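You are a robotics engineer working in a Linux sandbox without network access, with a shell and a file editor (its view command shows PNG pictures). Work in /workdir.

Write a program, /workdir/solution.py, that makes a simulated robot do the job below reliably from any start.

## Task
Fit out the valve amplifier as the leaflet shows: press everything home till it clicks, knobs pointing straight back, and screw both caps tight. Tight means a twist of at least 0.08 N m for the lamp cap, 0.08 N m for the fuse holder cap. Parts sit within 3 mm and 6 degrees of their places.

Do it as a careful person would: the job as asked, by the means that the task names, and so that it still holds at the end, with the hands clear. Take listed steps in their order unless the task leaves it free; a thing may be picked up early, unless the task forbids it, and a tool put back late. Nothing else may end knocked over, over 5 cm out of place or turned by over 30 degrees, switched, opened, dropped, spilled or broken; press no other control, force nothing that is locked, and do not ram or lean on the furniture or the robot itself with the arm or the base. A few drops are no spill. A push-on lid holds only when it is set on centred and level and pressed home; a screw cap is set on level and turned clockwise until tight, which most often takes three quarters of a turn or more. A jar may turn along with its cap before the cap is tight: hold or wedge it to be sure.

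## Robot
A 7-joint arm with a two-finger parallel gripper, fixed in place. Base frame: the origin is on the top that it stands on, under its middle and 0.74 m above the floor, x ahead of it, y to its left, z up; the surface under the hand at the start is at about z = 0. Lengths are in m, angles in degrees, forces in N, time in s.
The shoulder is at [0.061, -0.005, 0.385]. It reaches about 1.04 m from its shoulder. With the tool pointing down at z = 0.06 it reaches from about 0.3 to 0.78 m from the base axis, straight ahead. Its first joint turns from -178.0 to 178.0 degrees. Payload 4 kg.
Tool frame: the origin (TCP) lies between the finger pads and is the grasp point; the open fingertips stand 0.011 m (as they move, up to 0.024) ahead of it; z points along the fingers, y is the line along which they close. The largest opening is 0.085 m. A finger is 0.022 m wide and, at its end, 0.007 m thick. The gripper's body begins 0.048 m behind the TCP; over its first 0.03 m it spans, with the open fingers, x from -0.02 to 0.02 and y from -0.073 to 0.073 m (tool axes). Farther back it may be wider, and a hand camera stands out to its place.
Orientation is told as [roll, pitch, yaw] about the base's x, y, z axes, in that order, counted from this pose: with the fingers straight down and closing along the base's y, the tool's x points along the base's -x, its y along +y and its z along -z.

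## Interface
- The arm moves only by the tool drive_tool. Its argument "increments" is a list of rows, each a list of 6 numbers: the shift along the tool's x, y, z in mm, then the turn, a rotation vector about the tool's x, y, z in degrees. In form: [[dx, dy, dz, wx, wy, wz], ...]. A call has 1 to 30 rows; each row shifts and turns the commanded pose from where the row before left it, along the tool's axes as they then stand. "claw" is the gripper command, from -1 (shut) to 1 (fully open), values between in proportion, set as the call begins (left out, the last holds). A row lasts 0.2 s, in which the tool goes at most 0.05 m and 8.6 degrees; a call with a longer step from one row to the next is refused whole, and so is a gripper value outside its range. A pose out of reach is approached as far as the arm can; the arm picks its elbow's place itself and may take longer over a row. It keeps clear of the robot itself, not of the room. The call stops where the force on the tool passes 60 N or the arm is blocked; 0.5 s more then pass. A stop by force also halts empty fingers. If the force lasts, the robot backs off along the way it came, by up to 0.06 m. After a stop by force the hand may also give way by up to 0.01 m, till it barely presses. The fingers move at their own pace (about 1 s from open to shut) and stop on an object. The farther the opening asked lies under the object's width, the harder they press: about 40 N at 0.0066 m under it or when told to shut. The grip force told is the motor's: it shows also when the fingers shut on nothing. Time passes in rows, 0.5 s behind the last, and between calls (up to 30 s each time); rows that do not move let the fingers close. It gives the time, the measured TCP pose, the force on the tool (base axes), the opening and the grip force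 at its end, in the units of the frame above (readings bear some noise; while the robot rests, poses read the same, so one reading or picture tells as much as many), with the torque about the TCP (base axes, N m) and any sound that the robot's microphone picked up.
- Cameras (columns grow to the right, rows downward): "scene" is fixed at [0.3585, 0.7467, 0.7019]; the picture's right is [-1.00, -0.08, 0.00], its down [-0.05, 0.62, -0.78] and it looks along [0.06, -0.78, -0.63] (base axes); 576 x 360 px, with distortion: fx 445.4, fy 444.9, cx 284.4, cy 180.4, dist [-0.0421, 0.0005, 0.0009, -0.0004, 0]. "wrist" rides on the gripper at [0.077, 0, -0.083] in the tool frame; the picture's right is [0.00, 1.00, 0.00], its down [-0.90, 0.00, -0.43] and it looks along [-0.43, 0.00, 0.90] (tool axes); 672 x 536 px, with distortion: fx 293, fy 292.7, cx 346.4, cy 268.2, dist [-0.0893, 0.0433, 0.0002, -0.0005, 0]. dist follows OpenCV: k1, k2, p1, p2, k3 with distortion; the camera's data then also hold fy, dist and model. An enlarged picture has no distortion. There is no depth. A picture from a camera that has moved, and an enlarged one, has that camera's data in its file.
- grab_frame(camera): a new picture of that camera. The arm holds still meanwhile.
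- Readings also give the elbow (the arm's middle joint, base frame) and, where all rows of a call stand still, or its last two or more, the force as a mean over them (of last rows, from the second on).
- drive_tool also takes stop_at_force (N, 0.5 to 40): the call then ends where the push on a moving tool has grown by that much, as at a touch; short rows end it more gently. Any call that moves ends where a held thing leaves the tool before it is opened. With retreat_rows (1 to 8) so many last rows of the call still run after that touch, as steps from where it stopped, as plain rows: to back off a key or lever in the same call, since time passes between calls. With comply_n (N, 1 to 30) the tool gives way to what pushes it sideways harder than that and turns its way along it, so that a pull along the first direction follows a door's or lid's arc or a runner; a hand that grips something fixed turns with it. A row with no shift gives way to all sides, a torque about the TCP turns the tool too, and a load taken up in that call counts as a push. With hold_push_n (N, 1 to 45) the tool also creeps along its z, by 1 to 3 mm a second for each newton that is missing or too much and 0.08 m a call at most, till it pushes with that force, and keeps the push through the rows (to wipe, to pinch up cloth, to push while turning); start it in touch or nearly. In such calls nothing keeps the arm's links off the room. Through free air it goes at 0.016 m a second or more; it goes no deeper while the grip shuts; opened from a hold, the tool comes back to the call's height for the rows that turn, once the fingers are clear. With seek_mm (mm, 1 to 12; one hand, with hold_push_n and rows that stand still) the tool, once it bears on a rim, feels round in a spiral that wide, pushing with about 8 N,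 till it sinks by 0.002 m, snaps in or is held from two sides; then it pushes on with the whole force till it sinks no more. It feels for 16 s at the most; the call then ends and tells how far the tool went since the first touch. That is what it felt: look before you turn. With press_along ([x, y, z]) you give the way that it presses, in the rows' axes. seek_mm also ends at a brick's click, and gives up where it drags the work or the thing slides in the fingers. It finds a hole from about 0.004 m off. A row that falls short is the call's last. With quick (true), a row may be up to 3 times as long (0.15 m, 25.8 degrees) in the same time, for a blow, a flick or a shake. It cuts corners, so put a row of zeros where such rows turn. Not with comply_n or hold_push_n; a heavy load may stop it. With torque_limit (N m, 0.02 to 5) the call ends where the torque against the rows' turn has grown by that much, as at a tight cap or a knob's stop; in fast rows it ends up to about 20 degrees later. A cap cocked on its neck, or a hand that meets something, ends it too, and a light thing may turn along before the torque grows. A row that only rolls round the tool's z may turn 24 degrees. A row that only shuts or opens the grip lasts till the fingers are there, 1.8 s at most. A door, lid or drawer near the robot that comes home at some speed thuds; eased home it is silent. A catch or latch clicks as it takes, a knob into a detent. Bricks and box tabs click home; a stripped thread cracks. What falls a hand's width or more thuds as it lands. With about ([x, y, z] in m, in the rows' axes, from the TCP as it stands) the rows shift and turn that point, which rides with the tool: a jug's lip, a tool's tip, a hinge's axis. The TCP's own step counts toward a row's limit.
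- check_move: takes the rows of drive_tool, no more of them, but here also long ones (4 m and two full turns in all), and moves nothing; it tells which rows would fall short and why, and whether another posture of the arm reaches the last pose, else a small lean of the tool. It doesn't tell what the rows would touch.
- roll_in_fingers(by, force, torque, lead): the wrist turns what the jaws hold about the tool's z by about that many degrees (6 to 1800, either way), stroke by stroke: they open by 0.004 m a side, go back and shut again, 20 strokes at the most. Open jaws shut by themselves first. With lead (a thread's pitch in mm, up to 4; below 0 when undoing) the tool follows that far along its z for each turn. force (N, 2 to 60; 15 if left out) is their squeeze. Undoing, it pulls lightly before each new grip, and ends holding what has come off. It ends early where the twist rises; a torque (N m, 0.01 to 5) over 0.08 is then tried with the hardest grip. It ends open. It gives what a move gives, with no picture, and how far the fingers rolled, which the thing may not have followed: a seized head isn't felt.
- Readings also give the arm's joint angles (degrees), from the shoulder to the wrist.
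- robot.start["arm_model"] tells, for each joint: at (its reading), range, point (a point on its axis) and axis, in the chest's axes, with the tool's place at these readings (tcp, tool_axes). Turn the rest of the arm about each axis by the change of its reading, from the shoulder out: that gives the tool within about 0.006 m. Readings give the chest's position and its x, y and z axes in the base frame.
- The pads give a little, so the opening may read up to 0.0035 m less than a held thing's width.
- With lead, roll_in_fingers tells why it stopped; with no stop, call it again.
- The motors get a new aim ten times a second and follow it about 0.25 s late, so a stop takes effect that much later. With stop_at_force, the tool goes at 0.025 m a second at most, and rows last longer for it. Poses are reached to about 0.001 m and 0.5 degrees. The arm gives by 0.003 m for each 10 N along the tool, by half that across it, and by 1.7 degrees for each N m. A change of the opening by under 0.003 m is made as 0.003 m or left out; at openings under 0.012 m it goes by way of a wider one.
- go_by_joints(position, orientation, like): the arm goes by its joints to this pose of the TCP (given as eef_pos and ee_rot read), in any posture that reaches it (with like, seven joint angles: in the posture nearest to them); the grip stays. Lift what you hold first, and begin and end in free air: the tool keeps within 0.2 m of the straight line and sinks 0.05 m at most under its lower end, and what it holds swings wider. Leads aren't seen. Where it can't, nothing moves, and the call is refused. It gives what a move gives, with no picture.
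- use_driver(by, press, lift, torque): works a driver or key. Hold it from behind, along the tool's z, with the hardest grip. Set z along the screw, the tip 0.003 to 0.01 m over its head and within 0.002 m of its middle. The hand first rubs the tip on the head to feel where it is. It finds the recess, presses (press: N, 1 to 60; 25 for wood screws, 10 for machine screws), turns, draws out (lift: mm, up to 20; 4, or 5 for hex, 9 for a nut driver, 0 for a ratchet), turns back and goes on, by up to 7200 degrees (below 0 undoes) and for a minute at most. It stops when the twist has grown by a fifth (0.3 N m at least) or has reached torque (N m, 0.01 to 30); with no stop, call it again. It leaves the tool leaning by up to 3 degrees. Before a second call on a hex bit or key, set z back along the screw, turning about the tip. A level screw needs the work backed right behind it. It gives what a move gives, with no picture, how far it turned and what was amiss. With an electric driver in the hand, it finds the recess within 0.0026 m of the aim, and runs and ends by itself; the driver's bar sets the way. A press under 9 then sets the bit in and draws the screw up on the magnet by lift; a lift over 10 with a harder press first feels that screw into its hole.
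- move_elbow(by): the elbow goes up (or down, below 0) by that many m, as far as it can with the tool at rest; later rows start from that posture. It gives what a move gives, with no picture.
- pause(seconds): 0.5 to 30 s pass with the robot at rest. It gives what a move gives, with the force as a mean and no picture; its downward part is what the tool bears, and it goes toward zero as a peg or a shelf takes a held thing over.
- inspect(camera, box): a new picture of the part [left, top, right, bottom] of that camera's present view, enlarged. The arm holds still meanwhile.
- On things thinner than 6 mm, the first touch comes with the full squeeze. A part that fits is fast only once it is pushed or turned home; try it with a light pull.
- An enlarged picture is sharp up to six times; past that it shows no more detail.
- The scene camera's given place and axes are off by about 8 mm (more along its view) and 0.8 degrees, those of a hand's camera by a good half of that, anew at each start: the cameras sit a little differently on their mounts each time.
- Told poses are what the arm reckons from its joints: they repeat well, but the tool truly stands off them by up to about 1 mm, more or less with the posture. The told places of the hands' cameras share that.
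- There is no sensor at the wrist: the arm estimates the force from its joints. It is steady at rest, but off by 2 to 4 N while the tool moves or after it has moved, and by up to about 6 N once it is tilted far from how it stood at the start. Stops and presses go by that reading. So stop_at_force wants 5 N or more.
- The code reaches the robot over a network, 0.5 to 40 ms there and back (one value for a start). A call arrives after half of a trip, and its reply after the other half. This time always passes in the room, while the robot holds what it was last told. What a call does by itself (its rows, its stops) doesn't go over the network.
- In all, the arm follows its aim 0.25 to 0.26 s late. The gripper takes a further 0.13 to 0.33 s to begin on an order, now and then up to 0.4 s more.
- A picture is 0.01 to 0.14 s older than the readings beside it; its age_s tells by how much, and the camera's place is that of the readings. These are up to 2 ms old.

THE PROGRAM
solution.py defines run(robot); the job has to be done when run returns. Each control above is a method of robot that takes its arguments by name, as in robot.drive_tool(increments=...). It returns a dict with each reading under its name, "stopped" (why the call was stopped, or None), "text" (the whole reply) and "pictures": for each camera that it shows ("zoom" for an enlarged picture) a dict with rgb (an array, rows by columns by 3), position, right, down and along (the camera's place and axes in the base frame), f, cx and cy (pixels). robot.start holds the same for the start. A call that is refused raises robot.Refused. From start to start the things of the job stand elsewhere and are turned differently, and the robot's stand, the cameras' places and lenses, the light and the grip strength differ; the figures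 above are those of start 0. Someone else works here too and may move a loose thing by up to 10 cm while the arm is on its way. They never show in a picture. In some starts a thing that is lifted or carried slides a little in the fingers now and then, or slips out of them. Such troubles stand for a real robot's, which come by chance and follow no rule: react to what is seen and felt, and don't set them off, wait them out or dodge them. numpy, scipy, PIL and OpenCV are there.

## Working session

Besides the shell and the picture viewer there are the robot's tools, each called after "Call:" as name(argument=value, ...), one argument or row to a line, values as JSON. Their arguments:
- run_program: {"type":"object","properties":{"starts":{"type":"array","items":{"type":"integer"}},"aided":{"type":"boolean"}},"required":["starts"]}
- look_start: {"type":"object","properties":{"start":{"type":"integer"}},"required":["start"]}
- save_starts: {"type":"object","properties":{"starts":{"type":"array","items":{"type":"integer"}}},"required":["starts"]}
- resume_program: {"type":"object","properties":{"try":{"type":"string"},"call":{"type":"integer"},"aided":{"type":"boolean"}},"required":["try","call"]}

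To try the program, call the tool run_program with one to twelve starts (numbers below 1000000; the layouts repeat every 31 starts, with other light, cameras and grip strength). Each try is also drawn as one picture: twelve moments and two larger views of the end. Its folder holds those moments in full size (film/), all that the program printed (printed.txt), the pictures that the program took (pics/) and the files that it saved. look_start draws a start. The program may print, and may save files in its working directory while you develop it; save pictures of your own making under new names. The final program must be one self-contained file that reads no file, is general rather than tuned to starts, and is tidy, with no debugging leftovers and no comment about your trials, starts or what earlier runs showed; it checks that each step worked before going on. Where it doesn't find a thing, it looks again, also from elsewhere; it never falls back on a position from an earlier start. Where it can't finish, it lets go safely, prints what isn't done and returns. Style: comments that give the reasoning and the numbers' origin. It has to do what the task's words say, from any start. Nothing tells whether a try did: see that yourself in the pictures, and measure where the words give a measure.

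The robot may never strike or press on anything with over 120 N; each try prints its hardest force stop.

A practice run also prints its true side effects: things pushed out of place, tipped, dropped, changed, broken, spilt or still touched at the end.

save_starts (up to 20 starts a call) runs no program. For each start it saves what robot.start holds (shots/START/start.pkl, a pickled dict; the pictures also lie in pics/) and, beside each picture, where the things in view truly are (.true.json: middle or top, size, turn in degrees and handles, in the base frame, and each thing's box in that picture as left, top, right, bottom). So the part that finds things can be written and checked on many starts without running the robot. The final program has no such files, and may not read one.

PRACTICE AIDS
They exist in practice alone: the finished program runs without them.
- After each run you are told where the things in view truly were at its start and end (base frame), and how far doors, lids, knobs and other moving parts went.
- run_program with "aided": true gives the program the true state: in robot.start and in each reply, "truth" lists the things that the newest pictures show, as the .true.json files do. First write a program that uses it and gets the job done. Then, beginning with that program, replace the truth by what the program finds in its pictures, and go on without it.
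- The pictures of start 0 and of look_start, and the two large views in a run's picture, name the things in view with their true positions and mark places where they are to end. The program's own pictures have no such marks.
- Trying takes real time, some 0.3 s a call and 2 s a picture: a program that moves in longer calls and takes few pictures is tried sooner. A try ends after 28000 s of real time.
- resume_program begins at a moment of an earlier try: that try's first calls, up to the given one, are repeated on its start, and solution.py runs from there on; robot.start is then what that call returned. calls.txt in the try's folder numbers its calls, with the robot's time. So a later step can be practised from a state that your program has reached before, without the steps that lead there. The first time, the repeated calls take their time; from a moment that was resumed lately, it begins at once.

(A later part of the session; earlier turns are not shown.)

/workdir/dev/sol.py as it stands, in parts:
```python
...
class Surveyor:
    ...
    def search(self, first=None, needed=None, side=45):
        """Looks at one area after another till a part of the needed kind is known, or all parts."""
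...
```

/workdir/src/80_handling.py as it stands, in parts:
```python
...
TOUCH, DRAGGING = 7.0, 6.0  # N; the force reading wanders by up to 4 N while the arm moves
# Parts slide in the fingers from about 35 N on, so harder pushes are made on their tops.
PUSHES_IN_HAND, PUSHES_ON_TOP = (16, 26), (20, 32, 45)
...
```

Call:
run_program(
  starts=[150,151,153,154,155,156,157,158],
)

```text
start 150: the program ran to its end; ended at 1381 s after 874 calls; force stops 0; side effects: none; picture: runs/034_start150/film.png
truly, at the start (base frame, m): amplifier chassis middle [0.28, 0.21, 0.057], turned -90.0 degrees; preamp valve middle [0.168, 0.618, 0.01], turned 172.0 degrees; valve shield middle [0.348, -0.05, 0.039], turned -90.0 degrees; preamp valve middle [0.238, 0.522, 0.041], turned -90.0 degrees; valve shield middle [0.368, -0.107, 0.022], turned 86.0 degrees; preamp valve middle [0.196, 0.429, 0.01], turned -160.0 degrees; valve shield middle [0.341, -0.174, 0.022], turned -125.0 degrees; power valve middle [0.306, 0.632, 0.016], turned 31.0 degrees; power valve middle [0.3, 0.522, 0.05], turned -90.0 degrees; rectifier valve middle [0.35, 0.45, 0.015], turned -169.0 degrees; amplifier knob middle [0.298, -0.047, 0.017], turned -70.0 degrees; amplifier knob middle [0.298, -0.109, 0.017], turned -125.0 degrees; amplifier knob middle [0.298, -0.171, 0.017], turned -40.0 degrees; amplifier knob middle [0.255, -0.059, 0.017], turned -100.0 degrees; amplifier knob middle [0.255, -0.121, 0.017], turned -60.0 degrees; amplifier knob middle [0.255, -0.183, 0.017], turned -145.0 degrees
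truly, at the end (base frame, m): amplifier chassis middle [0.28, 0.21, 0.057], turned -90.0 degrees; valve shield middle [0.278, 0.36, 0.083], turned 105.0 degrees; valve shield middle [0.278, 0.25, 0.083], turned -15.0 degrees; valve shield middle [0.278, 0.305, 0.083], turned -135.0 degrees; power valve middle [0.279, 0.123, 0.094], turned -16.0 degrees; power valve middle [0.278, 0.185, 0.094], turned -60.0 degrees; rectifier valve middle [0.278, 0.061, 0.099], turned -59.0 degrees; amplifier knob middle [0.212, 0.189, 0.064], turned -88.0 degrees; amplifier knob middle [0.212, 0.277, 0.064], turned -90.0 degrees; amplifier knob middle [0.212, 0.145, 0.064], turned -90.0 degrees; amplifier knob middle [0.212, 0.233, 0.064], turned -89.0 degrees; amplifier knob middle [0.212, 0.321, 0.064], turned -89.0 degrees; amplifier knob middle [0.212, 0.365, 0.064], turned -90.0 degrees; lamp cap middle [0.212, 0.095, 0.073], turned -30.0 degrees; fuse holder cap middle [0.212, 0.048, 0.079], turned -45.0 degrees; knob board middle [0.28, -0.115, 0.01], turned -90.0 degrees
done 19 t1381 cpu79 calls 874 rss 595 1 troubles 608:the preamp valve is not where it should

start 151: the program ran to its end; ended at 1291 s after 824 calls; force stops 0; side effects: none; picture: runs/034_start151/film.png
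truly, at the start (base frame, m): amplifier chassis middle [0.417, 0.021, 0.057], turned -135.0 degrees; preamp valve middle [0.648, 0.37, 0.01], turned 99.0 degrees; valve shield middle [0.335, -0.265, 0.014], turned -121.0 degrees; preamp valve middle [0.696, 0.336, 0.01], turned 27.0 degrees; valve shield middle [0.247, -0.295, 0.02], turned -104.0 degrees; preamp valve middle [0.566, 0.229, 0.041], turned -135.0 degrees; valve shield middle [0.25, -0.383, 0.014], turned 139.0 degrees; power valve middle [0.694, 0.27, 0.05], turned -135.0 degrees; power valve middle [0.652, 0.228, 0.05], turned -135.0 degrees; rectifier valve middle [0.609, 0.185, 0.055], turned -135.0 degrees; amplifier knob middle [0.204, -0.217, 0.017], turned -170.0 degrees; amplifier knob middle [0.161, -0.261, 0.017], turned -85.0 degrees; amplifier knob middle [0.209, -0.151, 0.017], turned -145.0 degrees; amplifier knob middle [0.166, -0.195, 0.017], turned -105.0 degrees; amplifier knob middle [0.122, -0.239, 0.017], turned 170.0 degrees; lamp cap middle [0.187, -0.11, 0.023], turned -135.0 degrees
truly, at the end (base frame, m): amplifier chassis middle [0.417, 0.021, 0.057], turned -135.0 degrees; valve shield middle [0.522, 0.129, 0.083], turned -31.0 degrees; valve shield middle [0.444, 0.051, 0.083], turned 132.0 degrees; valve shield middle [0.483, 0.09, 0.083], turned 44.0 degrees; power valve middle [0.354, -0.039, 0.094], turned -135.0 degrees; power valve middle [0.398, 0.005, 0.094], turned -45.0 degrees; rectifier valve middle [0.31, -0.083, 0.099], turned -150.0 degrees; amplifier knob middle [0.323, 0.023, 0.064], turned -135.0 degrees; amplifier knob middle [0.416, 0.117, 0.064], turned -137.0 degrees; amplifier knob middle [0.385, 0.086, 0.064], turned -135.0 degrees; amplifier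 knob middle [0.354, 0.055, 0.064], turned -135.0 degrees; amplifier knob middle [0.448, 0.148, 0.064], turned -135.0 degrees; amplifier knob middle [0.479, 0.179, 0.064], turned -137.0 degrees; lamp cap middle [0.288, -0.012, 0.073], turned -90.0 degrees; fuse holder cap middle [0.255, -0.045, 0.079], turned -105.0 degrees; knob board middle [0.187, -0.209, 0.01], turned -135.0 degrees
done 19 t1291 cpu69 calls 824 rss 545 0 troubles

start 153: the program ran to its end; ended at 1054 s after 700 calls; force stops 0; side effects: none; picture: runs/034_start153/film.png
truly, at the start (base frame, m): amplifier chassis middle [0.28, 0.21, 0.057], turned -90.0 degrees; preamp valve middle [0.238, 0.582, 0.041], turned -90.0 degrees; valve shield middle [0.51, -0.083, 0.014], turned -8.0 degrees; preamp valve middle [0.238, 0.522, 0.041], turned -90.0 degrees; preamp valve middle [0.238, 0.462, 0.041], turned -90.0 degrees; valve shield middle [0.348, -0.18, 0.039], turned -90.0 degrees; power valve middle [0.3, 0.582, 0.05], turned -90.0 degrees; power valve middle [0.3, 0.522, 0.05], turned -90.0 degrees; rectifier valve middle [0.3, 0.462, 0.055], turned -90.0 degrees; amplifier knob middle [0.298, -0.047, 0.017], turned -70.0 degrees; amplifier knob middle [0.298, -0.109, 0.017], turned -125.0 degrees; amplifier knob middle [0.298, -0.171, 0.017], turned -40.0 degrees; amplifier knob middle [0.255, -0.059, 0.017], turned -100.0 degrees; amplifier knob middle [0.255, -0.121, 0.017], turned -60.0 degrees; amplifier knob middle [0.255, -0.183, 0.017], turned -145.0 degrees; lamp cap middle [0.21, -0.045, 0.023], turned -90.0 degrees
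truly, at the end (base frame, m): amplifier chassis middle [0.28, 0.21, 0.057], turned -90.0 degrees; valve shield middle [0.278, 0.25, 0.083], turned 133.0 degrees; valve shield middle [0.278, 0.305, 0.083], turned 104.0 degrees; valve shield middle [0.278, 0.36, 0.083], turned 120.0 degrees; power valve middle [0.278, 0.185, 0.094], turned -90.0 degrees; power valve middle [0.278, 0.123, 0.094], turned -120.0 degrees; rectifier valve middle [0.277, 0.06, 0.099], turned -165.0 degrees; amplifier knob middle [0.212, 0.145, 0.064], turned -91.0 degrees; amplifier knob middle [0.212, 0.233, 0.064], turned -91.0 degrees; amplifier knob middle [0.212, 0.277, 0.064], turned -88.0 degrees; amplifier knob middle [0.212, 0.189, 0.064], turned -90.0 degrees; amplifier knob middle [0.212, 0.321, 0.064], turned -90.0 degrees; amplifier knob middle [0.212, 0.365, 0.064], turned -89.0 degrees; lamp cap middle [0.212, 0.095, 0.073], turned -45.0 degrees; fuse holder cap middle [0.212, 0.048, 0.079], turned -45.0 degrees; knob board middle [0.28, -0.115, 0.01], turned -90.0 degrees
done 19 t1054 cpu45 calls 700 rss 441 0 troubles

start 154: the program ran to its end; ended at 1300 s after 838 calls; force stops 0; side effects: none; picture: runs/034_start154/film.png
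truly, at the start (base frame, m): amplifier chassis middle [0.408, 0.011, 0.057], turned -133.0 degrees; preamp valve middle [0.651, 0.314, 0.041], turned -135.0 degrees; valve shield middle [0.281, -0.211, 0.039], turned -135.0 degrees; preamp valve middle [0.651, 0.369, 0.01], turned 61.0 degrees; valve shield middle [0.235, -0.257, 0.039], turned -135.0 degrees; preamp valve middle [0.54, 0.269, 0.01], turned 141.0 degrees; valve shield middle [0.184, -0.331, 0.022], turned -3.0 degrees; power valve middle [0.694, 0.27, 0.05], turned -135.0 degrees; power valve middle [0.652, 0.228, 0.05], turned -135.0 degrees; rectifier valve middle [0.61, 0.185, 0.055], turned -135.0 degrees; amplifier knob middle [0.248, -0.173, 0.017], turned -115.0 degrees; amplifier knob middle [0.204, -0.217, 0.017], turned -170.0 degrees; amplifier knob middle [0.161, -0.261, 0.017], turned -85.0 degrees; amplifier knob middle [0.209, -0.151, 0.017], turned -145.0 degrees; amplifier knob middle [0.165, -0.195, 0.017], turned -105.0 degrees; amplifier knob middle [0.122, -0.239, 0.017], turned 170.0 degrees
truly, at the end (base frame, m): amplifier chassis middle [0.408, 0.011, 0.057], turned -133.0 degrees; valve shield middle [0.509, 0.122, 0.083], turned -72.0 degrees; valve shield middle [0.472, 0.081, 0.083], turned -73.0 degrees; valve shield middle [0.434, 0.041, 0.083], turned -59.0 degrees; power valve middle [0.348, -0.051, 0.094], turned 92.0 degrees; power valve middle [0.39, -0.006, 0.094], turned -43.0 degrees; rectifier valve middle [0.305, -0.098, 0.099], turned -148.0 degrees; amplifier knob middle [0.314, 0.009, 0.064], turned -133.0 degrees; amplifier knob middle [0.435, 0.138, 0.064], turned -132.0 degrees; amplifier knob middle [0.374, 0.074, 0.064], turned -133.0 degrees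; amplifier knob middle [0.404, 0.106, 0.064], turned -133.0 degrees; amplifier knob middle [0.344, 0.042, 0.064], turned -134.0 degrees; amplifier knob middle [0.465, 0.17, 0.064], turned -132.0 degrees; lamp cap middle [0.28, -0.027, 0.073], turned -2.0 degrees; fuse holder cap middle [0.248, -0.061, 0.079], turned -118.0 degrees; knob board middle [0.187, -0.209, 0.01], turned -135.0 degrees
done 19 t1300 cpu65 calls 838 rss 507 0 troubles

start 155: the program ran to its end; ended at 1344 s after 869 calls; force stops 1, the hardest at 60 N; side effects: none; picture: runs/034_start155/film.png
truly, at the start (base frame, m): amplifier chassis middle [0.356, -0.034, 0.057], turned -135.0 degrees; preamp valve middle [0.588, 0.245, 0.041], turned -136.0 degrees; valve shield middle [0.211, -0.281, 0.039], turned -135.0 degrees; preamp valve middle [0.543, 0.267, 0.011], turned -145.0 degrees; valve shield middle [0.162, -0.332, 0.022], turned 73.0 degrees; preamp valve middle [0.502, 0.161, 0.041], turned -136.0 degrees; valve shield middle [0.125, -0.384, 0.022], turned -146.0 degrees; power valve middle [0.631, 0.201, 0.05], turned -136.0 degrees; power valve middle [0.588, 0.159, 0.05], turned -136.0 degrees; rectifier valve middle [0.545, 0.117, 0.055], turned -136.0 degrees; amplifier knob middle [0.178, -0.244, 0.017], turned -115.0 degrees; amplifier knob middle [0.134, -0.288, 0.017], turned -170.0 degrees; amplifier knob middle [0.09, -0.332, 0.017], turned -85.0 degrees; amplifier knob middle [0.139, -0.222, 0.017], turned -145.0 degrees; amplifier knob middle [0.095, -0.266, 0.017], turned -105.0 degrees; amplifier knob middle [0.051, -0.31, 0.017], turned 170.0 degrees
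truly, at the end (base frame, m): amplifier chassis middle [0.356, -0.034, 0.057], turned -135.0 degrees; valve shield middle [0.461, 0.073, 0.083], turned 74.0 degrees; preamp valve middle [0.382, -0.004, 0.081], turned 121.0 degrees; valve shield middle [0.422, 0.034, 0.083], turned -45.0 degrees; valve shield middle [0.383, -0.005, 0.083], turned 105.0 degrees; power valve middle [0.293, -0.094, 0.094], turned -150.0 degrees; power valve middle [0.337, -0.05, 0.094], turned -165.0 degrees; rectifier valve middle [0.248, -0.139, 0.099], turned 150.0 degrees; amplifier knob middle [0.262, -0.032, 0.064], turned -134.0 degrees; amplifier knob middle [0.293, -0.001, 0.064], turned -136.0 degrees; amplifier knob middle [0.324, 0.03, 0.064], turned -135.0 degrees; amplifier knob middle [0.355, 0.061, 0.064], turned -134.0 degrees; amplifier knob middle [0.418, 0.123, 0.064], turned -135.0 degrees; amplifier knob middle [0.386, 0.092, 0.064], turned -135.0 degrees; lamp cap middle [0.226, -0.067, 0.073], turned -90.0 degrees; fuse holder cap middle [0.193, -0.1, 0.079], turned -75.0 degrees
done 19 t1344 cpu70 calls 869 rss 472 3 troubles 235:the knob cannot be put there as it is he | 291:the bulb is not where it should be | 655:the preamp valve is not where it should

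start 156: the program ran to its end; ended at 1206 s after 784 calls; force stops 0; side effects: none; picture: runs/034_start156/film.png
truly, at the start (base frame, m): amplifier chassis middle [0.28, 0.21, 0.057], turned -90.0 degrees; preamp valve middle [0.24, 0.586, 0.041], turned -93.0 degrees; valve shield middle [0.434, -0.108, 0.014], turned -59.0 degrees; preamp valve middle [0.194, 0.598, 0.01], turned 158.0 degrees; valve shield middle [0.348, -0.115, 0.039], turned -90.0 degrees; preamp valve middle [0.186, 0.504, 0.011], turned 62.0 degrees; valve shield middle [0.348, -0.18, 0.039], turned -90.0 degrees; power valve middle [0.302, 0.583, 0.05], turned -93.0 degrees; power valve middle [0.298, 0.523, 0.05], turned -93.0 degrees; rectifier valve middle [0.295, 0.463, 0.055], turned -93.0 degrees; amplifier knob middle [0.298, -0.047, 0.017], turned -70.0 degrees; amplifier knob middle [0.298, -0.109, 0.017], turned -125.0 degrees; amplifier knob middle [0.298, -0.171, 0.017], turned -40.0 degrees; amplifier knob middle [0.255, -0.059, 0.017], turned -100.0 degrees; amplifier knob middle [0.255, -0.121, 0.017], turned -60.0 degrees; amplifier knob middle [0.255, -0.183, 0.017], turned -145.0 degrees
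truly, at the end (base frame, m): amplifier chassis middle [0.28, 0.21, 0.057], turned -90.0 degrees; valve shield middle [0.278, 0.25, 0.083], turned 15.0 degrees; valve shield middle [0.278, 0.305, 0.083], turned -43.0 degrees; valve shield middle [0.278, 0.36, 0.083], turned 29.0 degrees; power valve middle [0.278, 0.123, 0.094], turned -120.0 degrees; power valve middle [0.278, 0.185, 0.094], turned -105.0 degrees; rectifier valve middle [0.278, 0.06, 0.099], turned -171.0 degrees; amplifier knob middle [0.212, 0.145, 0.064], turned -90.0 degrees; amplifier knob middle [0.212, 0.233, 0.064], turned -90.0 degrees; amplifier knob middle [0.212, 0.277, 0.064], turned -91.0 degrees; amplifier knob middle [0.212, 0.189, 0.064], turned -90.0 degrees; amplifier knob middle [0.212, 0.365, 0.064], turned -91.0 degrees; amplifier knob middle [0.212, 0.321, 0.064], turned -90.0 degrees; lamp cap middle [0.212, 0.095, 0.073], turned -45.0 degrees; fuse holder cap middle [0.212, 0.048, 0.079], turned -56.0 degrees; knob board middle [0.28, -0.115, 0.01], turned -90.0 degrees
done 19 t1206 cpu58 calls 784 rss 481 0 troubles

start 157: the program ran to its end; ended at 1388 s after 892 calls; force stops 0; side effects: none; picture: runs/034_start157/film.png
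truly, at the start (base frame, m): amplifier chassis middle [0.274, 0.21, 0.057], turned -88.0 degrees; preamp valve middle [0.238, 0.582, 0.041], turned -90.0 degrees; valve shield middle [0.35, -0.021, 0.022], turned -178.0 degrees; preamp valve middle [0.189, 0.516, 0.01], turned -162.0 degrees; valve shield middle [0.34, -0.118, 0.039], turned -94.0 degrees; preamp valve middle [0.238, 0.462, 0.041], turned -90.0 degrees; valve shield middle [0.336, -0.182, 0.039], turned -94.0 degrees; power valve middle [0.3, 0.582, 0.05], turned -90.0 degrees; power valve middle [0.3, 0.522, 0.05], turned -90.0 degrees; rectifier valve middle [0.3, 0.462, 0.055], turned -90.0 degrees; amplifier knob middle [0.295, -0.046, 0.017], turned -74.0 degrees; amplifier knob middle [0.291, -0.108, 0.017], turned -129.0 degrees; amplifier knob middle [0.287, -0.17, 0.017], turned -44.0 degrees; amplifier knob middle [0.252, -0.055, 0.017], turned -104.0 degrees; amplifier knob middle [0.247, -0.117, 0.017], turned -64.0 degrees; amplifier knob middle [0.243, -0.179, 0.017], turned -149.0 degrees
truly, at the end (base frame, m): amplifier chassis middle [0.274, 0.21, 0.057], turned -88.0 degrees; valve shield middle [0.27, 0.249, 0.083], turned 108.0 degrees; valve shield middle [0.266, 0.359, 0.083], turned -26.0 degrees; valve shield middle [0.268, 0.304, 0.083], turned 2.0 degrees; power valve middle [0.275, 0.122, 0.094], turned -118.0 degrees; power valve middle [0.273, 0.184, 0.094], turned -103.0 degrees; rectifier valve middle [0.277, 0.06, 0.099], turned -163.0 degrees; amplifier knob middle [0.208, 0.142, 0.064], turned -87.0 degrees; amplifier knob middle [0.205, 0.23, 0.064], turned -89.0 degrees; amplifier knob middle [0.203, 0.274, 0.064], turned -88.0 degrees; amplifier knob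 middle [0.207, 0.186, 0.064], turned -88.0 degrees; amplifier knob middle [0.202, 0.318, 0.064], turned -88.0 degrees; amplifier knob middle [0.2, 0.362, 0.064], turned -88.0 degrees; lamp cap middle [0.21, 0.092, 0.073], turned -43.0 degrees; fuse holder cap middle [0.212, 0.045, 0.079], turned -44.0 degrees; knob board middle [0.273, -0.113, 0.01], turned -94.0 degrees
done 19 t1388 cpu73 calls 892 rss 484 2 troubles 265:the bulb is not where it should be | 746:the shield is not where it should be

start 158: the program ran to its end; ended at 1147 s after 752 calls; force stops 0; side effects: none; picture: runs/034_start158/film.png
truly, at the start (base frame, m): amplifier chassis middle [0.27, 0.267, 0.057], turned -92.0 degrees; preamp valve middle [0.226, 0.634, 0.041], turned -83.0 degrees; valve shield middle [0.348, 0.0, 0.039], turned -90.0 degrees; preamp valve middle [0.232, 0.574, 0.041], turned -83.0 degrees; valve shield middle [0.347, -0.052, 0.022], turned 127.0 degrees; preamp valve middle [0.239, 0.515, 0.041], turned -83.0 degrees; valve shield middle [0.362, -0.113, 0.022], turned -110.0 degrees; power valve middle [0.287, 0.641, 0.05], turned -83.0 degrees; power valve middle [0.294, 0.582, 0.05], turned -83.0 degrees; rectifier valve middle [0.301, 0.522, 0.055], turned -83.0 degrees; amplifier knob middle [0.298, 0.003, 0.017], turned -70.0 degrees; amplifier knob middle [0.298, -0.059, 0.017], turned -125.0 degrees; amplifier knob middle [0.298, -0.121, 0.017], turned -40.0 degrees; amplifier knob middle [0.255, -0.009, 0.017], turned -100.0 degrees; amplifier knob middle [0.255, -0.071, 0.017], turned -60.0 degrees; amplifier knob middle [0.255, -0.133, 0.017], turned -145.0 degrees
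truly, at the end (base frame, m): amplifier chassis middle [0.27, 0.267, 0.057], turned -92.0 degrees; valve shield middle [0.273, 0.417, 0.083], turned -77.0 degrees; preamp valve middle [0.27, 0.307, 0.081], turned 13.0 degrees; valve shield middle [0.27, 0.307, 0.083], turned 165.0 degrees; valve shield middle [0.271, 0.362, 0.083], turned -166.0 degrees; power valve middle [0.266, 0.18, 0.094], turned -137.0 degrees; power valve middle [0.268, 0.242, 0.094], turned -2.0 degrees; rectifier valve middle [0.264, 0.117, 0.099], turned -107.0 degrees; amplifier knob middle [0.2, 0.204, 0.064], turned -92.0 degrees; amplifier knob middle [0.207, 0.424, 0.064], turned -91.0 degrees; amplifier knob middle [0.202, 0.248, 0.064], turned -94.0 degrees; amplifier knob middle [0.203, 0.292, 0.064], turned -91.0 degrees; amplifier knob middle [0.206, 0.38, 0.064], turned -92.0 degrees; amplifier knob middle [0.204, 0.336, 0.064], turned -91.0 degrees; lamp cap middle [0.199, 0.154, 0.073], turned -62.0 degrees; fuse holder cap middle [0.197, 0.107, 0.079], turned -32.0 degrees
done 19 t1147 cpu53 calls 752 rss 460 3 troubles 607:the shield has shifted | 613:the shield has shifted | 654:the shield has shifted
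```

```bash
cd /workdir; grep -B9 -A8 "TROUBLE\|STOP.*60" runs/034_start155/ev.txt | cut -c1-150; grep -n "passed\|force on the tool [^c]" runs/034_start155/log.txt | cut -c1-220
```

```text
216 t340  held 85/52 d (-0.2 0.2 -0.4) a3.0 spin1.5 TAKEN 
217 t340  refit s0.73 (-0.4 0.1 0.0) 0.02
221 t343  trued by 0.0 left 0.4
223 t346  inserted foot (-0.3 -0.1 54.8) clicks 1
226 t349  glance knob 87/67 d (0.1 -0.1 -0.7) a1.1 z54.3 ptr -1.7  
226 t349 == seat 5 knob
226 t349 PLAN knob (176 -243 17) up0 c1.6 a15 h7 tilt15 -> seat cpu0
230 t354  glance knob 63/65 d (0.4 -0.4 -0.0) a0.0 z8.1 ptr 30.5  
234 t360  grip w20.5/21.0 f44 off (-0.3 0.1 0.0)
235 t361 TROUBLE the knob cannot be put there as it is held
236 t361  held 76/64 d (-0.0 -0.1 0.1) a3.6 spin-11.1 TAKEN 
239 t364  held 82/13 d (0.0 0.1 -0.5) a0.2 spin0.6 TAKEN 
240 t364  refit s0.68 (-0.1 0.2 0.0) -0.04
244 t368  trued by 0.0 left 0.9
247 t372  inserted foot (-0.3 0.3 54.2) clicks 1
250 t375  glance knob 74/31 d (0.0 0.2 -0.8) a1.6 z54.3 ptr -0.2  
250 t375 == seat 6 fuse
250 t375 PLAN fuse (44 -250 23) up2 c1.6 a22 h28 tilt20 -> seat cpu5
--
262 t394  refit s0.78 (0.2 -0.3 0.0) -0.09
266 t398  held 78/56 d (-0.3 0.2 -0.3) a0.4  TAKEN 
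266 t398  inserted foot (-0.0 0.0 57.5) clicks 0
269 t401  glance fuse 86/72 d (-0.3 0.1 -0.7) a1.0 z51.3   
269 t401 == seat 7 bulb
269 t401 PLAN bulb (259 -272 4) LY115/87 c11.2 DRAG (15.0 -26.0 0.0) tilt15 cpu2
273 t411  glance bulb 88/93 d (-0.1 -0.0 0.0) a0.3 z4.3   
280 t420  glance bulb 45/0 d (-8.4 0.4 0.0) a1.1 z4.3   FAIL
291 t437  glance3 bulb 15/0 d (-7.5 -2.6 -0.4) a11.6 z4.3   FAIL
291 t437 TROUBLE the bulb is not where it should be
310 t455 study (274.5 -298.6) missing {'bulb': 1}
321 t477 examine bulb (264 -284 5) LY116/88 80/80 ok 
321 t477 PLAN bulb (264 -284 5) LY116/88 c8.1 a90 h3 tilt2 -> lay cpu2
325 t484  glance bulb 82/88 d (0.2 -0.1 -0.0) a0.3 z4.9   
332 t492  sound dz-0.8 tool-1.4
333 t494  grip w9.2/10.0 f44 off (-0.1 -0.1 1.5)
338 t503  held 77/53 d (-0.2 -0.9 0.4) a0.3  TAKEN 
343 t509  glance bulb 74/82 d (-1.9 1.2 0.1) a0.9 z4.4   
--
616 t934  refit s0.63 (-0.2 0.1 0.0) -0.07
622 t941  inserted foot (0.2 -0.1 53.2) clicks 1
624 t944 == seat 12 preamp valve
624 t944 PLAN preamp valve (541 266 10) LY-145/89 c6.6 END a90 h28 tilt1 -> lay cpu2
629 t955  glance preamp valve 72/89 d (0.3 -0.5 0.1) a1.1 z10.0   
632 t958  sound dz0.0 tool1.3
633 t960  grip w55.5/55.0 f44 off (-0.2 1.0 -1.4)
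642 t975  glance preamp valve 15/0 d (-6.3 -0.4 0.3) a5.8 z10.7   FAIL
655 t998  glance3 preamp valve 11/0 d (-9.2 1.3 -1.4) a5.6 z10.7   FAIL
655 t998 TROUBLE the preamp valve is not where it should be
672 t1014 study (390.7 300.2) missing {'preamp valve': 1}
683 t1035 examine preamp valve (362 303 10) LY84/89 60/78 ok 
683 t1035 PLAN preamp valve (362 303 10) LY84/89 c3.0 a37 h31 tilt52 -> seat cpu0
687 t1044  glance preamp valve 60/82 d (-0.2 0.4 -0.0) a0.3 z10.3   
690 t1048  sound dz0.0 tool0.0
691 t1049  grip w20.5/21.0 f44 off (-0.2 0.2 -0.4)
695 t1057  held 56/80 d (-0.4 0.3 0.4) a0.2  TAKEN 
696 t1057  refit s0.53 (0.0 0.6 0.0) 0.04
702 t1064  inserted foot (0.1 0.2 53.3) clicks 1
704 t1068 == seat 13 shield
704 t1068 PLAN shield (209 -281 38) up0 c0.2 a0 h24 tilt0 -> seat cpu0
709 t1077  glance shield 65/66 d (0.4 0.1 -0.1) a0.1 z7.5   
713 t1082  grip w28.8/29.0 f44 off (-0.8 0.2 -0.6)
719 t1095  held 79/37 d (-0.1 -0.6 -0.6) a0.3  TAKEN 
720 t1095  refit s0.72 (0.4 -0.8 0.0) 0.07
726 t1105  inserted foot (1.0 -0.0 48.7) clicks 0
729 t1108  glance shield 79/90 d (-0.8 0.2 -0.4) a0.1 z51.9   
738 t1124 STOP stopped in row 4: the force on the tool passed its limit at 60 N (the readings are from after the stop); the c
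740 t1126  top press True
740 t1126 == seat 14 shield
740 t1126 PLAN shield (161 -332 21) LY165/89 c3.7 a52 h36 tilt37 -> seat cpu1
745 t1137  glance shield 80/40 d (0.4 0.5 -0.0) a0.1 z21.4   
748 t1140  sound dz0.0 tool0.2
749 t1142  grip w27.5/29.0 f44 off (-0.3 0.0 0.0)
756 t1157  held 69/83 d (0.5 -0.4 -0.9) a0.9  TAKEN 
757 t1157  refit s0.69 (0.5 0.9 0.0) -0.06
900:738 drive incre=4 hold_=32 t 1123.5 [463.4, 71.5, 138.2] [0, 0, 60] F [-2.4, 1.9, 1.4] Tz 0.02 w 0.0 34 q [12, 37, 3, 114, -3, 29, -127] snap stopped in row 4: the force on the tool passed its limit at 60 N (the 
901:   # STOP stopped in row 4: the force on the tool passed its limit at 60 N (the readings are from after the stop); the c
```

```bash
cd /workdir; for s in 150 157; do echo == $s; grep -B6 -A4 "TROUBLE" runs/034_start$s/ev.txt | cut -c1-150; done; echo == 158;  grep -B3 -A1 "TROUBLE" runs/034_start158/ev.txt | cut -c1-150
```

```text
== 150
583 t917  inserted foot (0.1 0.6 52.6) clicks 1
585 t920 == seat 12 preamp valve
585 t920 PLAN preamp valve (195 429 10) LY110/90 c10.6 DRAG (-25.0 43.3 0.0) tilt15 cpu2
590 t930  glance preamp valve 79/78 d (-0.5 0.5 -0.1) a0.4 z9.9   
597 t939  glance preamp valve 10/2 d (7.3 -2.0 0.0) a8.5 z9.9   FAIL
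608 t957  glance3 preamp valve 7/0 d (3.9 3.2 1.1) a5.6 z9.9   FAIL
608 t957 TROUBLE the preamp valve is not where it should be
627 t976 study (169.8 473.1) missing {'preamp valve': 1}
638 t996 examine preamp valve (190 431 10) LY108/89 72/85 ok 
638 t996 PLAN preamp valve (190 431 10) LY108/89 c6.6 a45 h38 tilt46 -> seat cpu2
643 t1008  glance preamp valve 65/57 d (0.4 -0.5 0.0) a0.1 z9.6   
== 157
244 t353  inserted foot (0.2 -0.4 59.0) clicks 0
247 t356  glance fuse 88/71 d (-0.1 0.5 -0.7) a1.0 z51.2   
247 t356 == seat 7 bulb
247 t356 PLAN bulb (196 -206 12) LY-29/87 c11.3 DRAG (45.0 0.0 0.0) tilt15 cpu3
253 t371  glance bulb 18/0 d (1.2 0.6 0.0) a0.6 z12.3   FAIL
265 t396  glance3 bulb 15/0 d (-2.8 3.4 1.7) a2.1 z12.3   FAIL
265 t396 TROUBLE the bulb is not where it should be
285 t424 study (196.9 -206.5) missing {'bulb': 1}
298 t452 examine bulb (184 -230 5) LY-12/88 82/79 ok 
298 t452 PLAN bulb (184 -230 5) LY-12/88 c8.8 a75 h2 tilt13 -> lay cpu3
303 t462  glance bulb 73/74 d (0.1 -0.0 -0.0) a0.4 z4.4   
--
716 t1109  glance shield 83/86 d (-0.8 -0.7 -0.3) a0.1 z51.9   
727 t1126  top press True
727 t1126 == seat 15 shield
727 t1126 PLAN shield (349 -21 21) LY172/90 c5.1 a105 h28 tilt15 -> lay cpu2
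732 t1139  glance shield 12/0 d (-2.7 2.2 0.0) a5.0 z21.7   FAIL
746 t1168  glance3 shield 19/13 d (0.8 11.0 1.0) a3.8 z21.7   FAIL
746 t1168 TROUBLE the shield is not where it should be
765 t1191 study (349.7 -21.3) missing {'shield': 1}
777 t1216 examine shield (353 7 14) LY-177/90 57/77 ok 
777 t1216 PLAN shield (353 7 14) LY-177/90 c9.2 END a90 h31 tilt15 -> lay cpu2
782 t1228  glance shield 72/66 d (-0.3 0.4 -0.1) a0.1 z14.0   
== 158
602 t922 == seat 14 shield
602 t922 PLAN shield (362 -113 21) LY-95/90 c3.7 a68 h32 tilt22 -> seat cpu1
607 t931  glance shield 71/80 d (-4.3 -0.1 -0.1) a0.1 z21.1   
607 t931 TROUBLE the shield has shifted
609 t934 PLAN shield (347 -52 21) LY118/90 c4.1 a90 h32 tilt0 -> lay cpu1
613 t939  glance shield 57/80 d (-4.3 -2.1 -0.2) a0.3 z21.4   
613 t939 TROUBLE the shield has shifted
615 t942 PLAN shield (357 -113 21) LY-95/90 c3.8 a68 h32 tilt22 -> seat cpu0
--
649 t993 == seat 15 shield
649 t993 PLAN shield (342 -54 21) LY118/90 c4.1 a90 h32 tilt0 -> lay cpu1
654 t1004  glance shield 85/76 d (-6.7 1.0 -0.1) a6.8 z21.3   
654 t1004 TROUBLE the shield has shifted
656 t1007 PLAN shield (339 -51 21) LY111/90 c3.5 a45 h24 tilt45 -> seat cpu0
```

```bash
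cd /workdir; sed -n 885,906p runs/034_start155/log.txt | cut -c1-200; echo; grep -h "passed its limit" runs/0[23]*/log.txt | grep -v "#" | cut -c1-170; cat src/50_arm.py
```

```text
725 drive incre=4 hold_=26 t 1103.6 [457.2, 71.7, 97.7] [0, 0, -165] F [-5.9, 0.8, 21.7] Tz 0.1 w 28.8 44 q [8, 42, -4, 115, 6, 23, 0]  
726 drive incre=3 hold_=3 t 1104.8 [457.1, 71.8, 98.2] [0, 0, -165] F [-1.5, 0.4, 4.0] Tz 0.06 w 28.8 44 q [8, 42, -3, 115, 6, 23, -1]  
   #  inserted foot (1.0 -0.0 48.7) clicks 0
727 drive incre=1 claw=-0.04 t 1106.1 [457.0, 72.0, 98.5] [0, 0, -165] F [-1.5, 0.8, -0.5] Tz 0.07 w 41.5 0 q [8, 42, -3, 115, 6, 23, -1]  
728 drive incre=7 t 1108.0 [456.0, 71.8, 159.5] [0, 0, -165] F [-0.6, 1.5, -0.2] Tz 0.02 w 41.5 0 q [7, 34, -5, 114, 5, 33, 0]  
729 inspect
   #  glance shield 79/90 d (-0.8 0.2 -0.4) a0.1 z51.9   
730 drive incre=1 claw=-1.0 t 1109.6 [456.1, 71.9, 159.6] [0, 0, -165] F [-0.6, 1.6, -0.3] Tz 0.03 w 0.0 35 q [7, 34, -5, 113, 5, 33, 0]  
731 drive incre=20 t 1114.2 [459.9, 72.6, 168.3] [0, 0, 60] F [-0.9, 1.9, -1.5] Tz 0.08 w 0.0 36 q [33, 36, 33, 114, -31, 39, -100]  
732 go_by  t 1116.3 [459.7, 72.2, 168.2] [0, 0, 60] F [-0.9, -0.8, 0.4] Tz 0.04 w 0.0 35 q [12, 33, 2, 113, -2, 34, -128]  
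733 drive incre=3 stop_=7.0 t 1117.4 [459.7, 73.2, 155.5] [0, 0, 60] F [-2.1, 0.9, 0.0] Tz 0.07 w 0.0 35 q [13, 34, 3, 113, -2, 32, -128]  
734 drive incre=2 stop_=7.0 t 1118.4 [459.6, 72.5, 147.1] [0, 0, 60] F [-2.4, 3.1, 1.1] Tz 0.15 w 0.0 35 q [12, 36, 2, 114, -3, 31, -127]  
735 drive incre=2 stop_=7.0 t 1119.3 [459.7, 72.2, 142.8] [0, 0, 60] F [-1.8, 3.5, 1.2] Tz 0.11 w 0.0 35 q [12, 36, 2, 114, -3, 30, -127]  
736 drive incre=5 stop_=7.0 t 1120.9 [459.9, 72.1, 139.3] [0, 0, 60] F [-1.1, 2.7, 2.2] Tz 0.03 w 0.0 34 q [12, 36, 2, 114, -3, 29, -127]  stopped in row 5: the force on the tool changed by as much as
737 drive incre=4 hold_=20 t 1122.2 [461.7, 72.2, 138.9] [0, 0, 60] F [-3.8, 1.2, 20.3] Tz 0.0 w 0.0 34 q [12, 37, 3, 114, -3, 29, -127]  
738 drive incre=4 hold_=32 t 1123.5 [463.4, 71.5, 138.2] [0, 0, 60] F [-2.4, 1.9, 1.4] Tz 0.02 w 0.0 34 q [12, 37, 3, 114, -3, 29, -127] snap stopped in row 4: the force on the tool passed its limit a
   # STOP stopped in row 4: the force on the tool passed its limit at 60 N (the readings are from after the stop); the c
739 drive incre=3 hold_=3 t 1124.6 [463.4, 71.5, 138.2] [0, 0, 60] F [-3.2, 1.7, 4.8] Tz 0.01 w 0.0 34 q [12, 37, 3, 114, -3, 29, -127]  
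740 drive incre=5 t 1126.1 [458.9, 72.5, 182.3] [0, 0, 60] F [-1.5, -0.6, 0.4] Tz 0.02 w 0.0 36 q [13, 31, 4, 112, -3, 36, -127]  
   #  top press True
   # == seat 14 shield
   # PLAN shield (161 -332 21) LY165/89 c3.7 a52 h36 tilt37 -> seat cpu1

286 drive incre=4 t 415.4 [294.0, -223.7, 32.2] [1, 8, 91] F [0.0, 0.1, 7.1] Tz 0.15 w 0.0 30 q [-27, 51, 14, 134, 26, -9, -80]  stopped in row 2: the force on the tool p
299 drive incre=3 hold_=6.0 t 422.4 [172.1, -292.7, 34.2] [0, 0, 85] F [1.5, 1.0, 3.6] Tz 0.07 w 5.2 0 q [-70, 50, 0, 132, -2, -2, -23]  stopped in row 3: the force on th
336 drive incre=12 hold_=6.0 t 495.6 [186.6, -221.7, 33.6] [0, -15, -175] F [0.4, 2.2, 0.5] Tz 0.03 w 10.1 1 q [-39, 52, 10, 134, 41, 5, 10]  stopped in row 9: the force 
238 drive incre=4 hold_=16 t 388.1 [414.3, 118.5, 76.3] [0, 0, 138] F [-1.2, -0.6, 2.5] Tz 0.02 w 19.9 47 q [32, 45, 20, 122, -44, 20, -17]  stopped in row 4: the force o
639 drive incre=4 hold_=32 t 1012.0 [274.1, 364.2, 137.5] [0, 0, 120] F [-0.6, -0.1, -0.2] Tz -0.07 w 0.0 37 q [58, 38, -2, 111, 3, 31, -122] snap stopped in row 4: the f
778 drive incre=4 hold_=32 t 1292.3 [278.6, 362.0, 138.1] [0, 0, 0] F [-0.5, -0.4, 0.0] Tz -0.02 w 0.0 36 q [54, 38, -6, 111, 7, 31, 115] snap stopped in row 3: the force
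738 drive incre=4 hold_=32 t 1123.5 [463.4, 71.5, 138.2] [0, 0, 60] F [-2.4, 1.9, 1.4] Tz 0.02 w 0.0 34 q [12, 37, 3, 114, -3, 29, -127] snap stopped in row 4: the force 
# --------------------------------------------------------------------------------------
# Driving the arm
# --------------------------------------------------------------------------------------

FULLY_OPEN = 0.085
STILL = [0.0] * 6


class Arm:
    """The robot's controls in terms of poses. All poses are in the frame that the wrist camera's
    told places are in; the tool's readings stand off that by a small constant, which is added."""

    def __init__(self, robot):
        self.robot, self.reading = robot, robot.start
        self.lens = robot.start["pictures"]["wrist"]
        self.offset = np.zeros(3)
        self.calibration = Calibration(self.tool.inverse() @ told_pose(self.lens))
        self.clicks = 0

    @property
    def tool(self):
        rot = Rotation.from_euler("xyz", self.reading["ee_rot"], degrees=True).as_matrix()
        return Pose(self.reading["eef_pos"] + self.offset, rot @ POINTING_DOWN)

    @property
    def joints(self):
        return np.array(self.reading["joint angles"], float)

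    @property
    def width(self):
        return float(self.reading["width"])

    @property
    def camera(self):
        return self.tool @ self.calibration.mount @ self.calibration.mount_error

    def align(self, tools, cameras):
        """Tells the readings' offset from the camera's mount, which alone turns with the tool.
        It takes the told poses of both, with the tool turned and leaning different ways."""
        rows = np.vstack([np.c_[np.eye(3), rot] for rot in tools.rot])
        fit = np.linalg.lstsq(rows, (cameras.pos - tools.pos).ravel(), rcond=None)[0]
        axes = Rotation.from_matrix((tools.inverse() @ cameras).rot).mean().as_matrix()
        self.offset, self.calibration.mount = self.offset + fit[:3], Pose(fit[3:], axes)

    def is_at(self, pose):
        """Whether a free move has got there, but for what the next one makes up."""
        return norm(self.tool.pos - pose.pos) < 8 * MM and norm(rotvec_of(self.tool.rot.T @ pose.rot)) < 4

    def ask(self, control, **arguments):
        reply = getattr(self.robot, control)(**arguments)
        self.clicks += any(sound in str(reply.get("heard")) for sound in ("snap", "click"))
        return reply

    def call(self, control, **arguments):
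        self.reading = self.ask(control, **arguments)
        if "left the tool" in (self.reading["stopped"] or ""):
            raise Dropped("the part slipped out of the fingers", self.tool.pos)
        return self.reading

    def follow(self, poses, rest=0, **options):
        """Drives through the poses, one row each. Returns why it was stopped, or None.
        Rows count from the measured pose, so whatever the last move left over is made up."""
        steps = [a.inverse() @ b for a, b in zip([self.tool, *poses], poses)]
        rows = [[*map(float, step.pos / MM), *map(float, rotvec_of(step.rot))] for step in steps]
        rows += [STILL] * rest
        for first in range(0, len(rows), 30):
            stopped = self.call("drive_tool", increments=rows[first:first + 30], **options)["stopped"]
            if stopped:
                return stopped
        return None

    def glide(self, goal, step=0.03, **options):
        """Drives straight to a pose in rows of at most `step`."""
        return self.follow(list(straight_way(self.tool, goal, step)), **options)

    def settle(self, goal, within=0.35 * MM):
        """The joints stick and slip by up to 1 mm, so steer out what a move left over."""
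        for _ in range(4):
            if norm((goal.pos - self.tool.pos) * [1, 1, 0.5]) < within:
                break
            self.follow([self.tool.toward(goal, 0.8)], rest=1)

    def set_posture(self, goal, q):
        """Goes to a pose by the joints, which unlike rows also sets the elbow and the wrist.
        Tells whether the arm found a way."""
        angles = Rotation.from_matrix(goal.rot @ POINTING_DOWN).as_euler("xyz", degrees=True)
        try:
            return not self.call("go_by_joints", position=(goal.pos - self.offset).tolist(),
                                 orientation=angles.tolist(), like=q.tolist())["stopped"]
        except self.robot.Refused:
            return False

    def open_to(self, width):
        self.follow([], rest=1, claw=float(np.clip(2 * width / FULLY_OPEN - 1, -1, 1)))

    def push_down(self, force, poses=(), rest=0, **options):
        """Bears straight down with this force, at rest or while following the poses."""
        along = (-UP @ self.tool.rot).tolist()
        return self.follow(poses, rest, hold_push_n=force, press_along=along, **options)

    def picture(self):
        data = self.ask("grab_frame", camera="wrist")["pictures"]["wrist"]
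        return Picture(data, self.calibration, self.width)

    def close_up(self, point, radius, margin=3 * MM):
        """An enlarged picture of the ball about a point."""
        lens, rim = self.lens, self.camera.local(point) + radius * np.array([X, Y, -X, -Y])
        xy = rim[:, :2] / np.maximum(rim[:, 2:], 1e-3)
        r2, (k1, k2) = np.minimum(dot(xy, xy), 2)[:, None], lens["dist"][:2]
        px = lens["f"] * xy * (1 + k1 * r2 + k2 * r2 ** 2) + [lens["cx"], lens["cy"]]
        size = np.array(lens["rgb"].shape[1::-1])
        # Past six times an enlarged picture shows no more detail.
        half = size / 2 * np.clip((np.ptp(px, axis=0) / size).max(), 1 / 6, 0.9)
        middle = np.clip((px.min(0) + px.max(0)) / 2, half, size - half)
        box = np.round(np.r_[middle - half, middle + half]).astype(int).tolist()
        data = self.ask("inspect", camera="wrist", box=box)["pictures"]["zoom"]
        return Picture(data, self.calibration, self.width, margin)
```

```bash
cd /workdir; grep -n "PUSHES_" src/*.py; ls runs | tail -3; python3 - <<'E'
import glob,re,collections
C=collections.Counter()
for f in sorted(glob.glob('runs/029_*/log.txt')+glob.glob('runs/03[1-4]_*/log.txt')):
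    kind=None
    for l in open(f):
        m=re.search(r'== seat \d+ (.*)',l)
        if m: kind=m[1]
        m=re.search(r'hold_=(\d+) .* w (\S+) .*snap',l)
        if m: C[kind,'top' if float(m[2])<2 else 'hand',int(m[1])]+=1
        elif 'snap' in l and '#' not in l: C[kind,'other',0]+=1
for k in sorted(C): print(k,C[k])
E
```

```text
src/80_handling.py:7:PUSHES_IN_HAND, PUSHES_ON_TOP = (16, 26), (20, 32, 45)
src/80_handling.py:238:                    or self.push_till_click(PUSHES_IN_HAND, lambda: foot() < seat.home - 2)
src/80_handling.py:302:        part.clicked = self.push_till_click(PUSHES_ON_TOP, lambda: arm.tool.pos[2] < sunk)
034_start156
034_start157
034_start158
('bulb', 'top', 3) 1
('bulb', 'top', 20) 7
('bulb', 'top', 32) 29
('bulb', 'top', 45) 1
('knob', 'hand', 16) 97
('knob', 'hand', 26) 131
('knob', 'top', 32) 6
('power valve', 'hand', 26) 76
('preamp valve', 'hand', 16) 6
('preamp valve', 'hand', 26) 108
('rectifier', 'hand', 26) 38
('shield', 'hand', 16) 6
('shield', 'hand', 26) 60
('shield', 'top', 32) 44
('shield', 'top', 45) 4
```

```bash
cd /workdir; sed -i 's/PUSHES_IN_HAND, PUSHES_ON_TOP = (16, 26), (20, 32, 45)/PUSHES_IN_HAND, PUSHES_ON_TOP = (16, 26), (20, 26, 32, 38, 45)/; s/^# Parts slide in the fingers from about 35 N on, so harder pushes are made on their tops.$/# Parts slide in the fingers from about 35 N on, so harder pushes are made on their tops. These\n# grow in small steps, for the hand jolts when a part snaps home./' src/80_handling.py; sed -n 1,16p src/80_handling.py; cat dev/x3.py; cat build.sh; cat src/55_bench.py; cat dev/k6.py
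```

```text
# --------------------------------------------------------------------------------------
# Handling parts
# --------------------------------------------------------------------------------------

TOUCH, DRAGGING = 7.0, 6.0  # N; the force reading wanders by up to 4 N while the arm moves
# Parts slide in the fingers from about 35 N on, so harder pushes are made on their tops. These
# grow in small steps, for the hand jolts when a part snaps home.
PUSHES_IN_HAND, PUSHES_ON_TOP = (16, 26), (20, 26, 32, 38, 45)
THREAD_PITCH, THREAD_ANGLE = 0.75 * MM, 1050  # both caps get tight after about three turns
MOST_STROKES = 40
# Pads that slip on a tight cap creep off it, by up to 1 mm in 8 degrees, so the last strokes begin
# short. They grow while the twist is in doubt, for longer ones show it better.
LAST_STROKES = 42
TIGHT = 0.16  # N m, as the mean of four strokes: the task's 0.08, and twice that mean's error



# experiment: let go of parts in mid-carry, to exercise the recovery
def experiment(job,R):
    arm,mv=job.arm,job.mover
    rng=np.random.default_rng(int(R.start['pictures']['wrist']['rgb'].sum())%100000)
    todo={1,6,7,8,9,10,13,16,18}; now=[None]; drive=Mover.drive; lost=[]
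    def dropping(s,poses):
        if s.load and now[0] in todo and len(poses)>12:
            todo.discard(now[0]); k=int(rng.uniform(0.35,0.85)*len(poses))
            drive(s,poses[:k]); R.ev('LETGO',s.load.kind.name,mm(job.handler.held().middle))
            try: arm.follow(poses[k:k+2],claw=float(2*(arm.width+0.012)/FULLY_OPEN-1))
            except Dropped: pass
            arm.call('pause',seconds=1.0)
            raise Dropped('the part slipped out of the fingers',arm.tool.pos)
        drive(s,poses)
    Mover.drive=dropping
    job.surveyor.find_chassis(); job.surveyor.search()
    for k,seat in enumerate(SEATS):
        now[0]=k
        if k in(2,3,4,5,11,12,14,15,17) and False: continue
        try: job.fill(seat); job.done.append(seat)
        except Hopeless as t:
            R.ev('GAVE UP',t); lost.append(k); job.plans=[]
            for step in (job.unload,job.handler.put_down_here):
                if mv.load:
                    with contextlib.suppress(Trouble): step()
    sys.stdout.write('lost %s\n'%lost)
#!/bin/bash
cd /workdir; cat src/*.py > dev/sol.py; [ "$1" = "-n" ] || cat src/*.py "$@" > solution.py
# --------------------------------------------------------------------------------------
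# What is known of the bench
# --------------------------------------------------------------------------------------

# The robot's own foot plate, its column, and the post on the plate.
ROBOT_STAND = [Box(Pose(), (-90, -133, 0), (123, 215, 103)), Rod(Pose(), 60, 0, 62, 0, 460),
               Rod(Pose(), -30, 170, 45, 0, 900)]
SQUARE = 0.03


class Bench:
    def __init__(self):
        self.level = 0.0  # height of the bench top
        self.poses = {}   # of the fixtures found so far
        self.leaflet = None  # its pose, once found
        self.parts = []   # all known parts, but for one in the hand
        self.clutter = []  # solids for whatever else lies about
        self.bare = set()  # the squares of a grid of side SQUARE where the bare bench top was seen

    def row(self):
        """The chassis's frame, turned about if need be so that y points away from the robot."""
        chassis = self.poses[CHASSIS]
        facing = chassis.local(SHOULDER)[1] < 0
        return chassis if facing else chassis @ HALF_TURN

    def leaflet_room(self):
        """The space in which the leaflet may stand, for all that is known so far."""
        if self.leaflet:
            return leaflet_solid(self.leaflet, 8)
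        if CHASSIS in self.poses:
            return Box(self.row() @ Pose([0, 0.11, 0]) @ LEAFLET_FACE, (-370, 0, 0), (370, 150, 320))
        return self.all_below(280)

    def part_solids(self, *without):
        return [solid for part in self.parts if part not in without for solid in part.kind.solids(part.pose)]

    def things(self, *without):
        """The solids of the fixtures and of the parts."""
        return ([solid for fixture, pose in self.poses.items() for solid in fixture.solids(pose)]
                + self.part_solids(*without))

    def solids(self, *without):
        return [self.all_below(0), self.leaflet_room()] + ROBOT_STAND + self.things(*without)

    def slabs(self):
        """The solids whose level tops things can rest on."""
        boxes = [box for fixture, pose in self.poses.items() for box in fixture.slabs(pose)]
        return [self.all_below(0)] + boxes

    def all_below(self, height):
        return Box(Pose([0, 0, self.level]), (-2000, -2000, -500), (2000, 2000, height))

    def ground(self, points):
        """The height of the face that something would rest on at these places."""
        height = np.full(np.shape(points)[:-1], self.level)
        for box in self.slabs():
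            over = (np.abs(box.pose.local(points)) <= box.half)[..., :2].all(-1)
            height = np.where(over, np.maximum(height, box.top), height)
        return height

    def lay_down(self, kind, middle, yaw):
        """The pose in which a part comes to rest on its side, its top toward `yaw`: of all slopes,
        the one that brings its middle lowest. That also covers one that hangs over an edge."""
        heights = np.arange(0.01, kind.length, 0.5)
        along, slopes = (heights - kind.length / 2) * MM, np.arange(-25, 25.1, 0.5)
        line, radii = middle + np.outer(along, heading(yaw)), kind.firm_radius_at(heights) * MM
        below = self.ground(line)
        needed = below + radii
        for share in (-0.7, -0.35, 0.35, 0.7):  # its flank may rest on a low step, though not on a wall
            step = self.ground(line + np.outer(share * radii, heading(yaw + 90)))
            on_step = np.maximum(needed, step + radii * np.sqrt(1 - share ** 2))
            needed = np.where(step < below + radii, on_step, needed)
        lift = (needed - np.outer(np.tan(np.radians(slopes)), along)).max(1) + 2e-6 * np.abs(slopes)
        rot = about(UP, yaw) @ about(Y, 90 - slopes[lift.argmin()])
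        return Pose([*middle[:2], lift.min()], rot) @ Pose([0, 0, -kind.length / 2 * MM])

    def place(self, seat, height):
        """The pose of a part in a seat, its foot at this height (mm) and its x to the back."""
        return self.poses[seat.fixture] @ level_pose(*np.array([*seat.at, height]) * MM, 90.0)

    def loose(self, kind):
        return [part for part in self.parts if part.kind is kind and not part.seat]

    def occupant(self, seat):
        return next((part for part in self.parts if part.seat is seat), None)

    def vacant(self, seat):
        point = self.place(seat, seat.mouth + 3).pos
        return all(part.kind.shape(part.pose).distance(point) > seat.kind.radius * MM for part in self.parts)

    def move(self, fixture, pose):
        """Notes a fixture's newly measured pose. What is on it has gone along with it."""
        if fixture in self.poses:
            old = self.poses[fixture]
            for part in self.parts:
                if (np.abs(old.local(part.middle)[:2]) < np.array(fixture.size) / 2 * MM).all():
                    part.pose = pose @ old.inverse() @ part.pose
        self.poses[fixture] = pose


from rn import *
from p2 import tdesc
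for a in sys.argv[1:]:
    r,name,k=a.split('/'); R=Run(r); b=R.bench(name); seat=SEATS[int(k)]; pl=Planner(b)
    for p in b.loose(seat.kind): print(a,p.middle.round(3),round(bearing(p.pose.axis)),round(angle_between(p.pose.axis,UP)))
    for k in range(int(os.environ.get("N",5))):
        t=time.time(); T=pl.choose(seat); print('  ',tdesc(T),'t%.0f'%(time.time()-t))
        if not T: break
        if not T.goals: T.part.pose=T.part.pose.shifted(T.drag); continue
        part=T.part; b.parts.remove(part); g,tool=pl.placing(Part(part.kind,T.grip.inverse()),T.width,T.goals); b.parts.append(part); part.pose=g.pose
        if g.seat is seat: break
        pl.detours+=1
```

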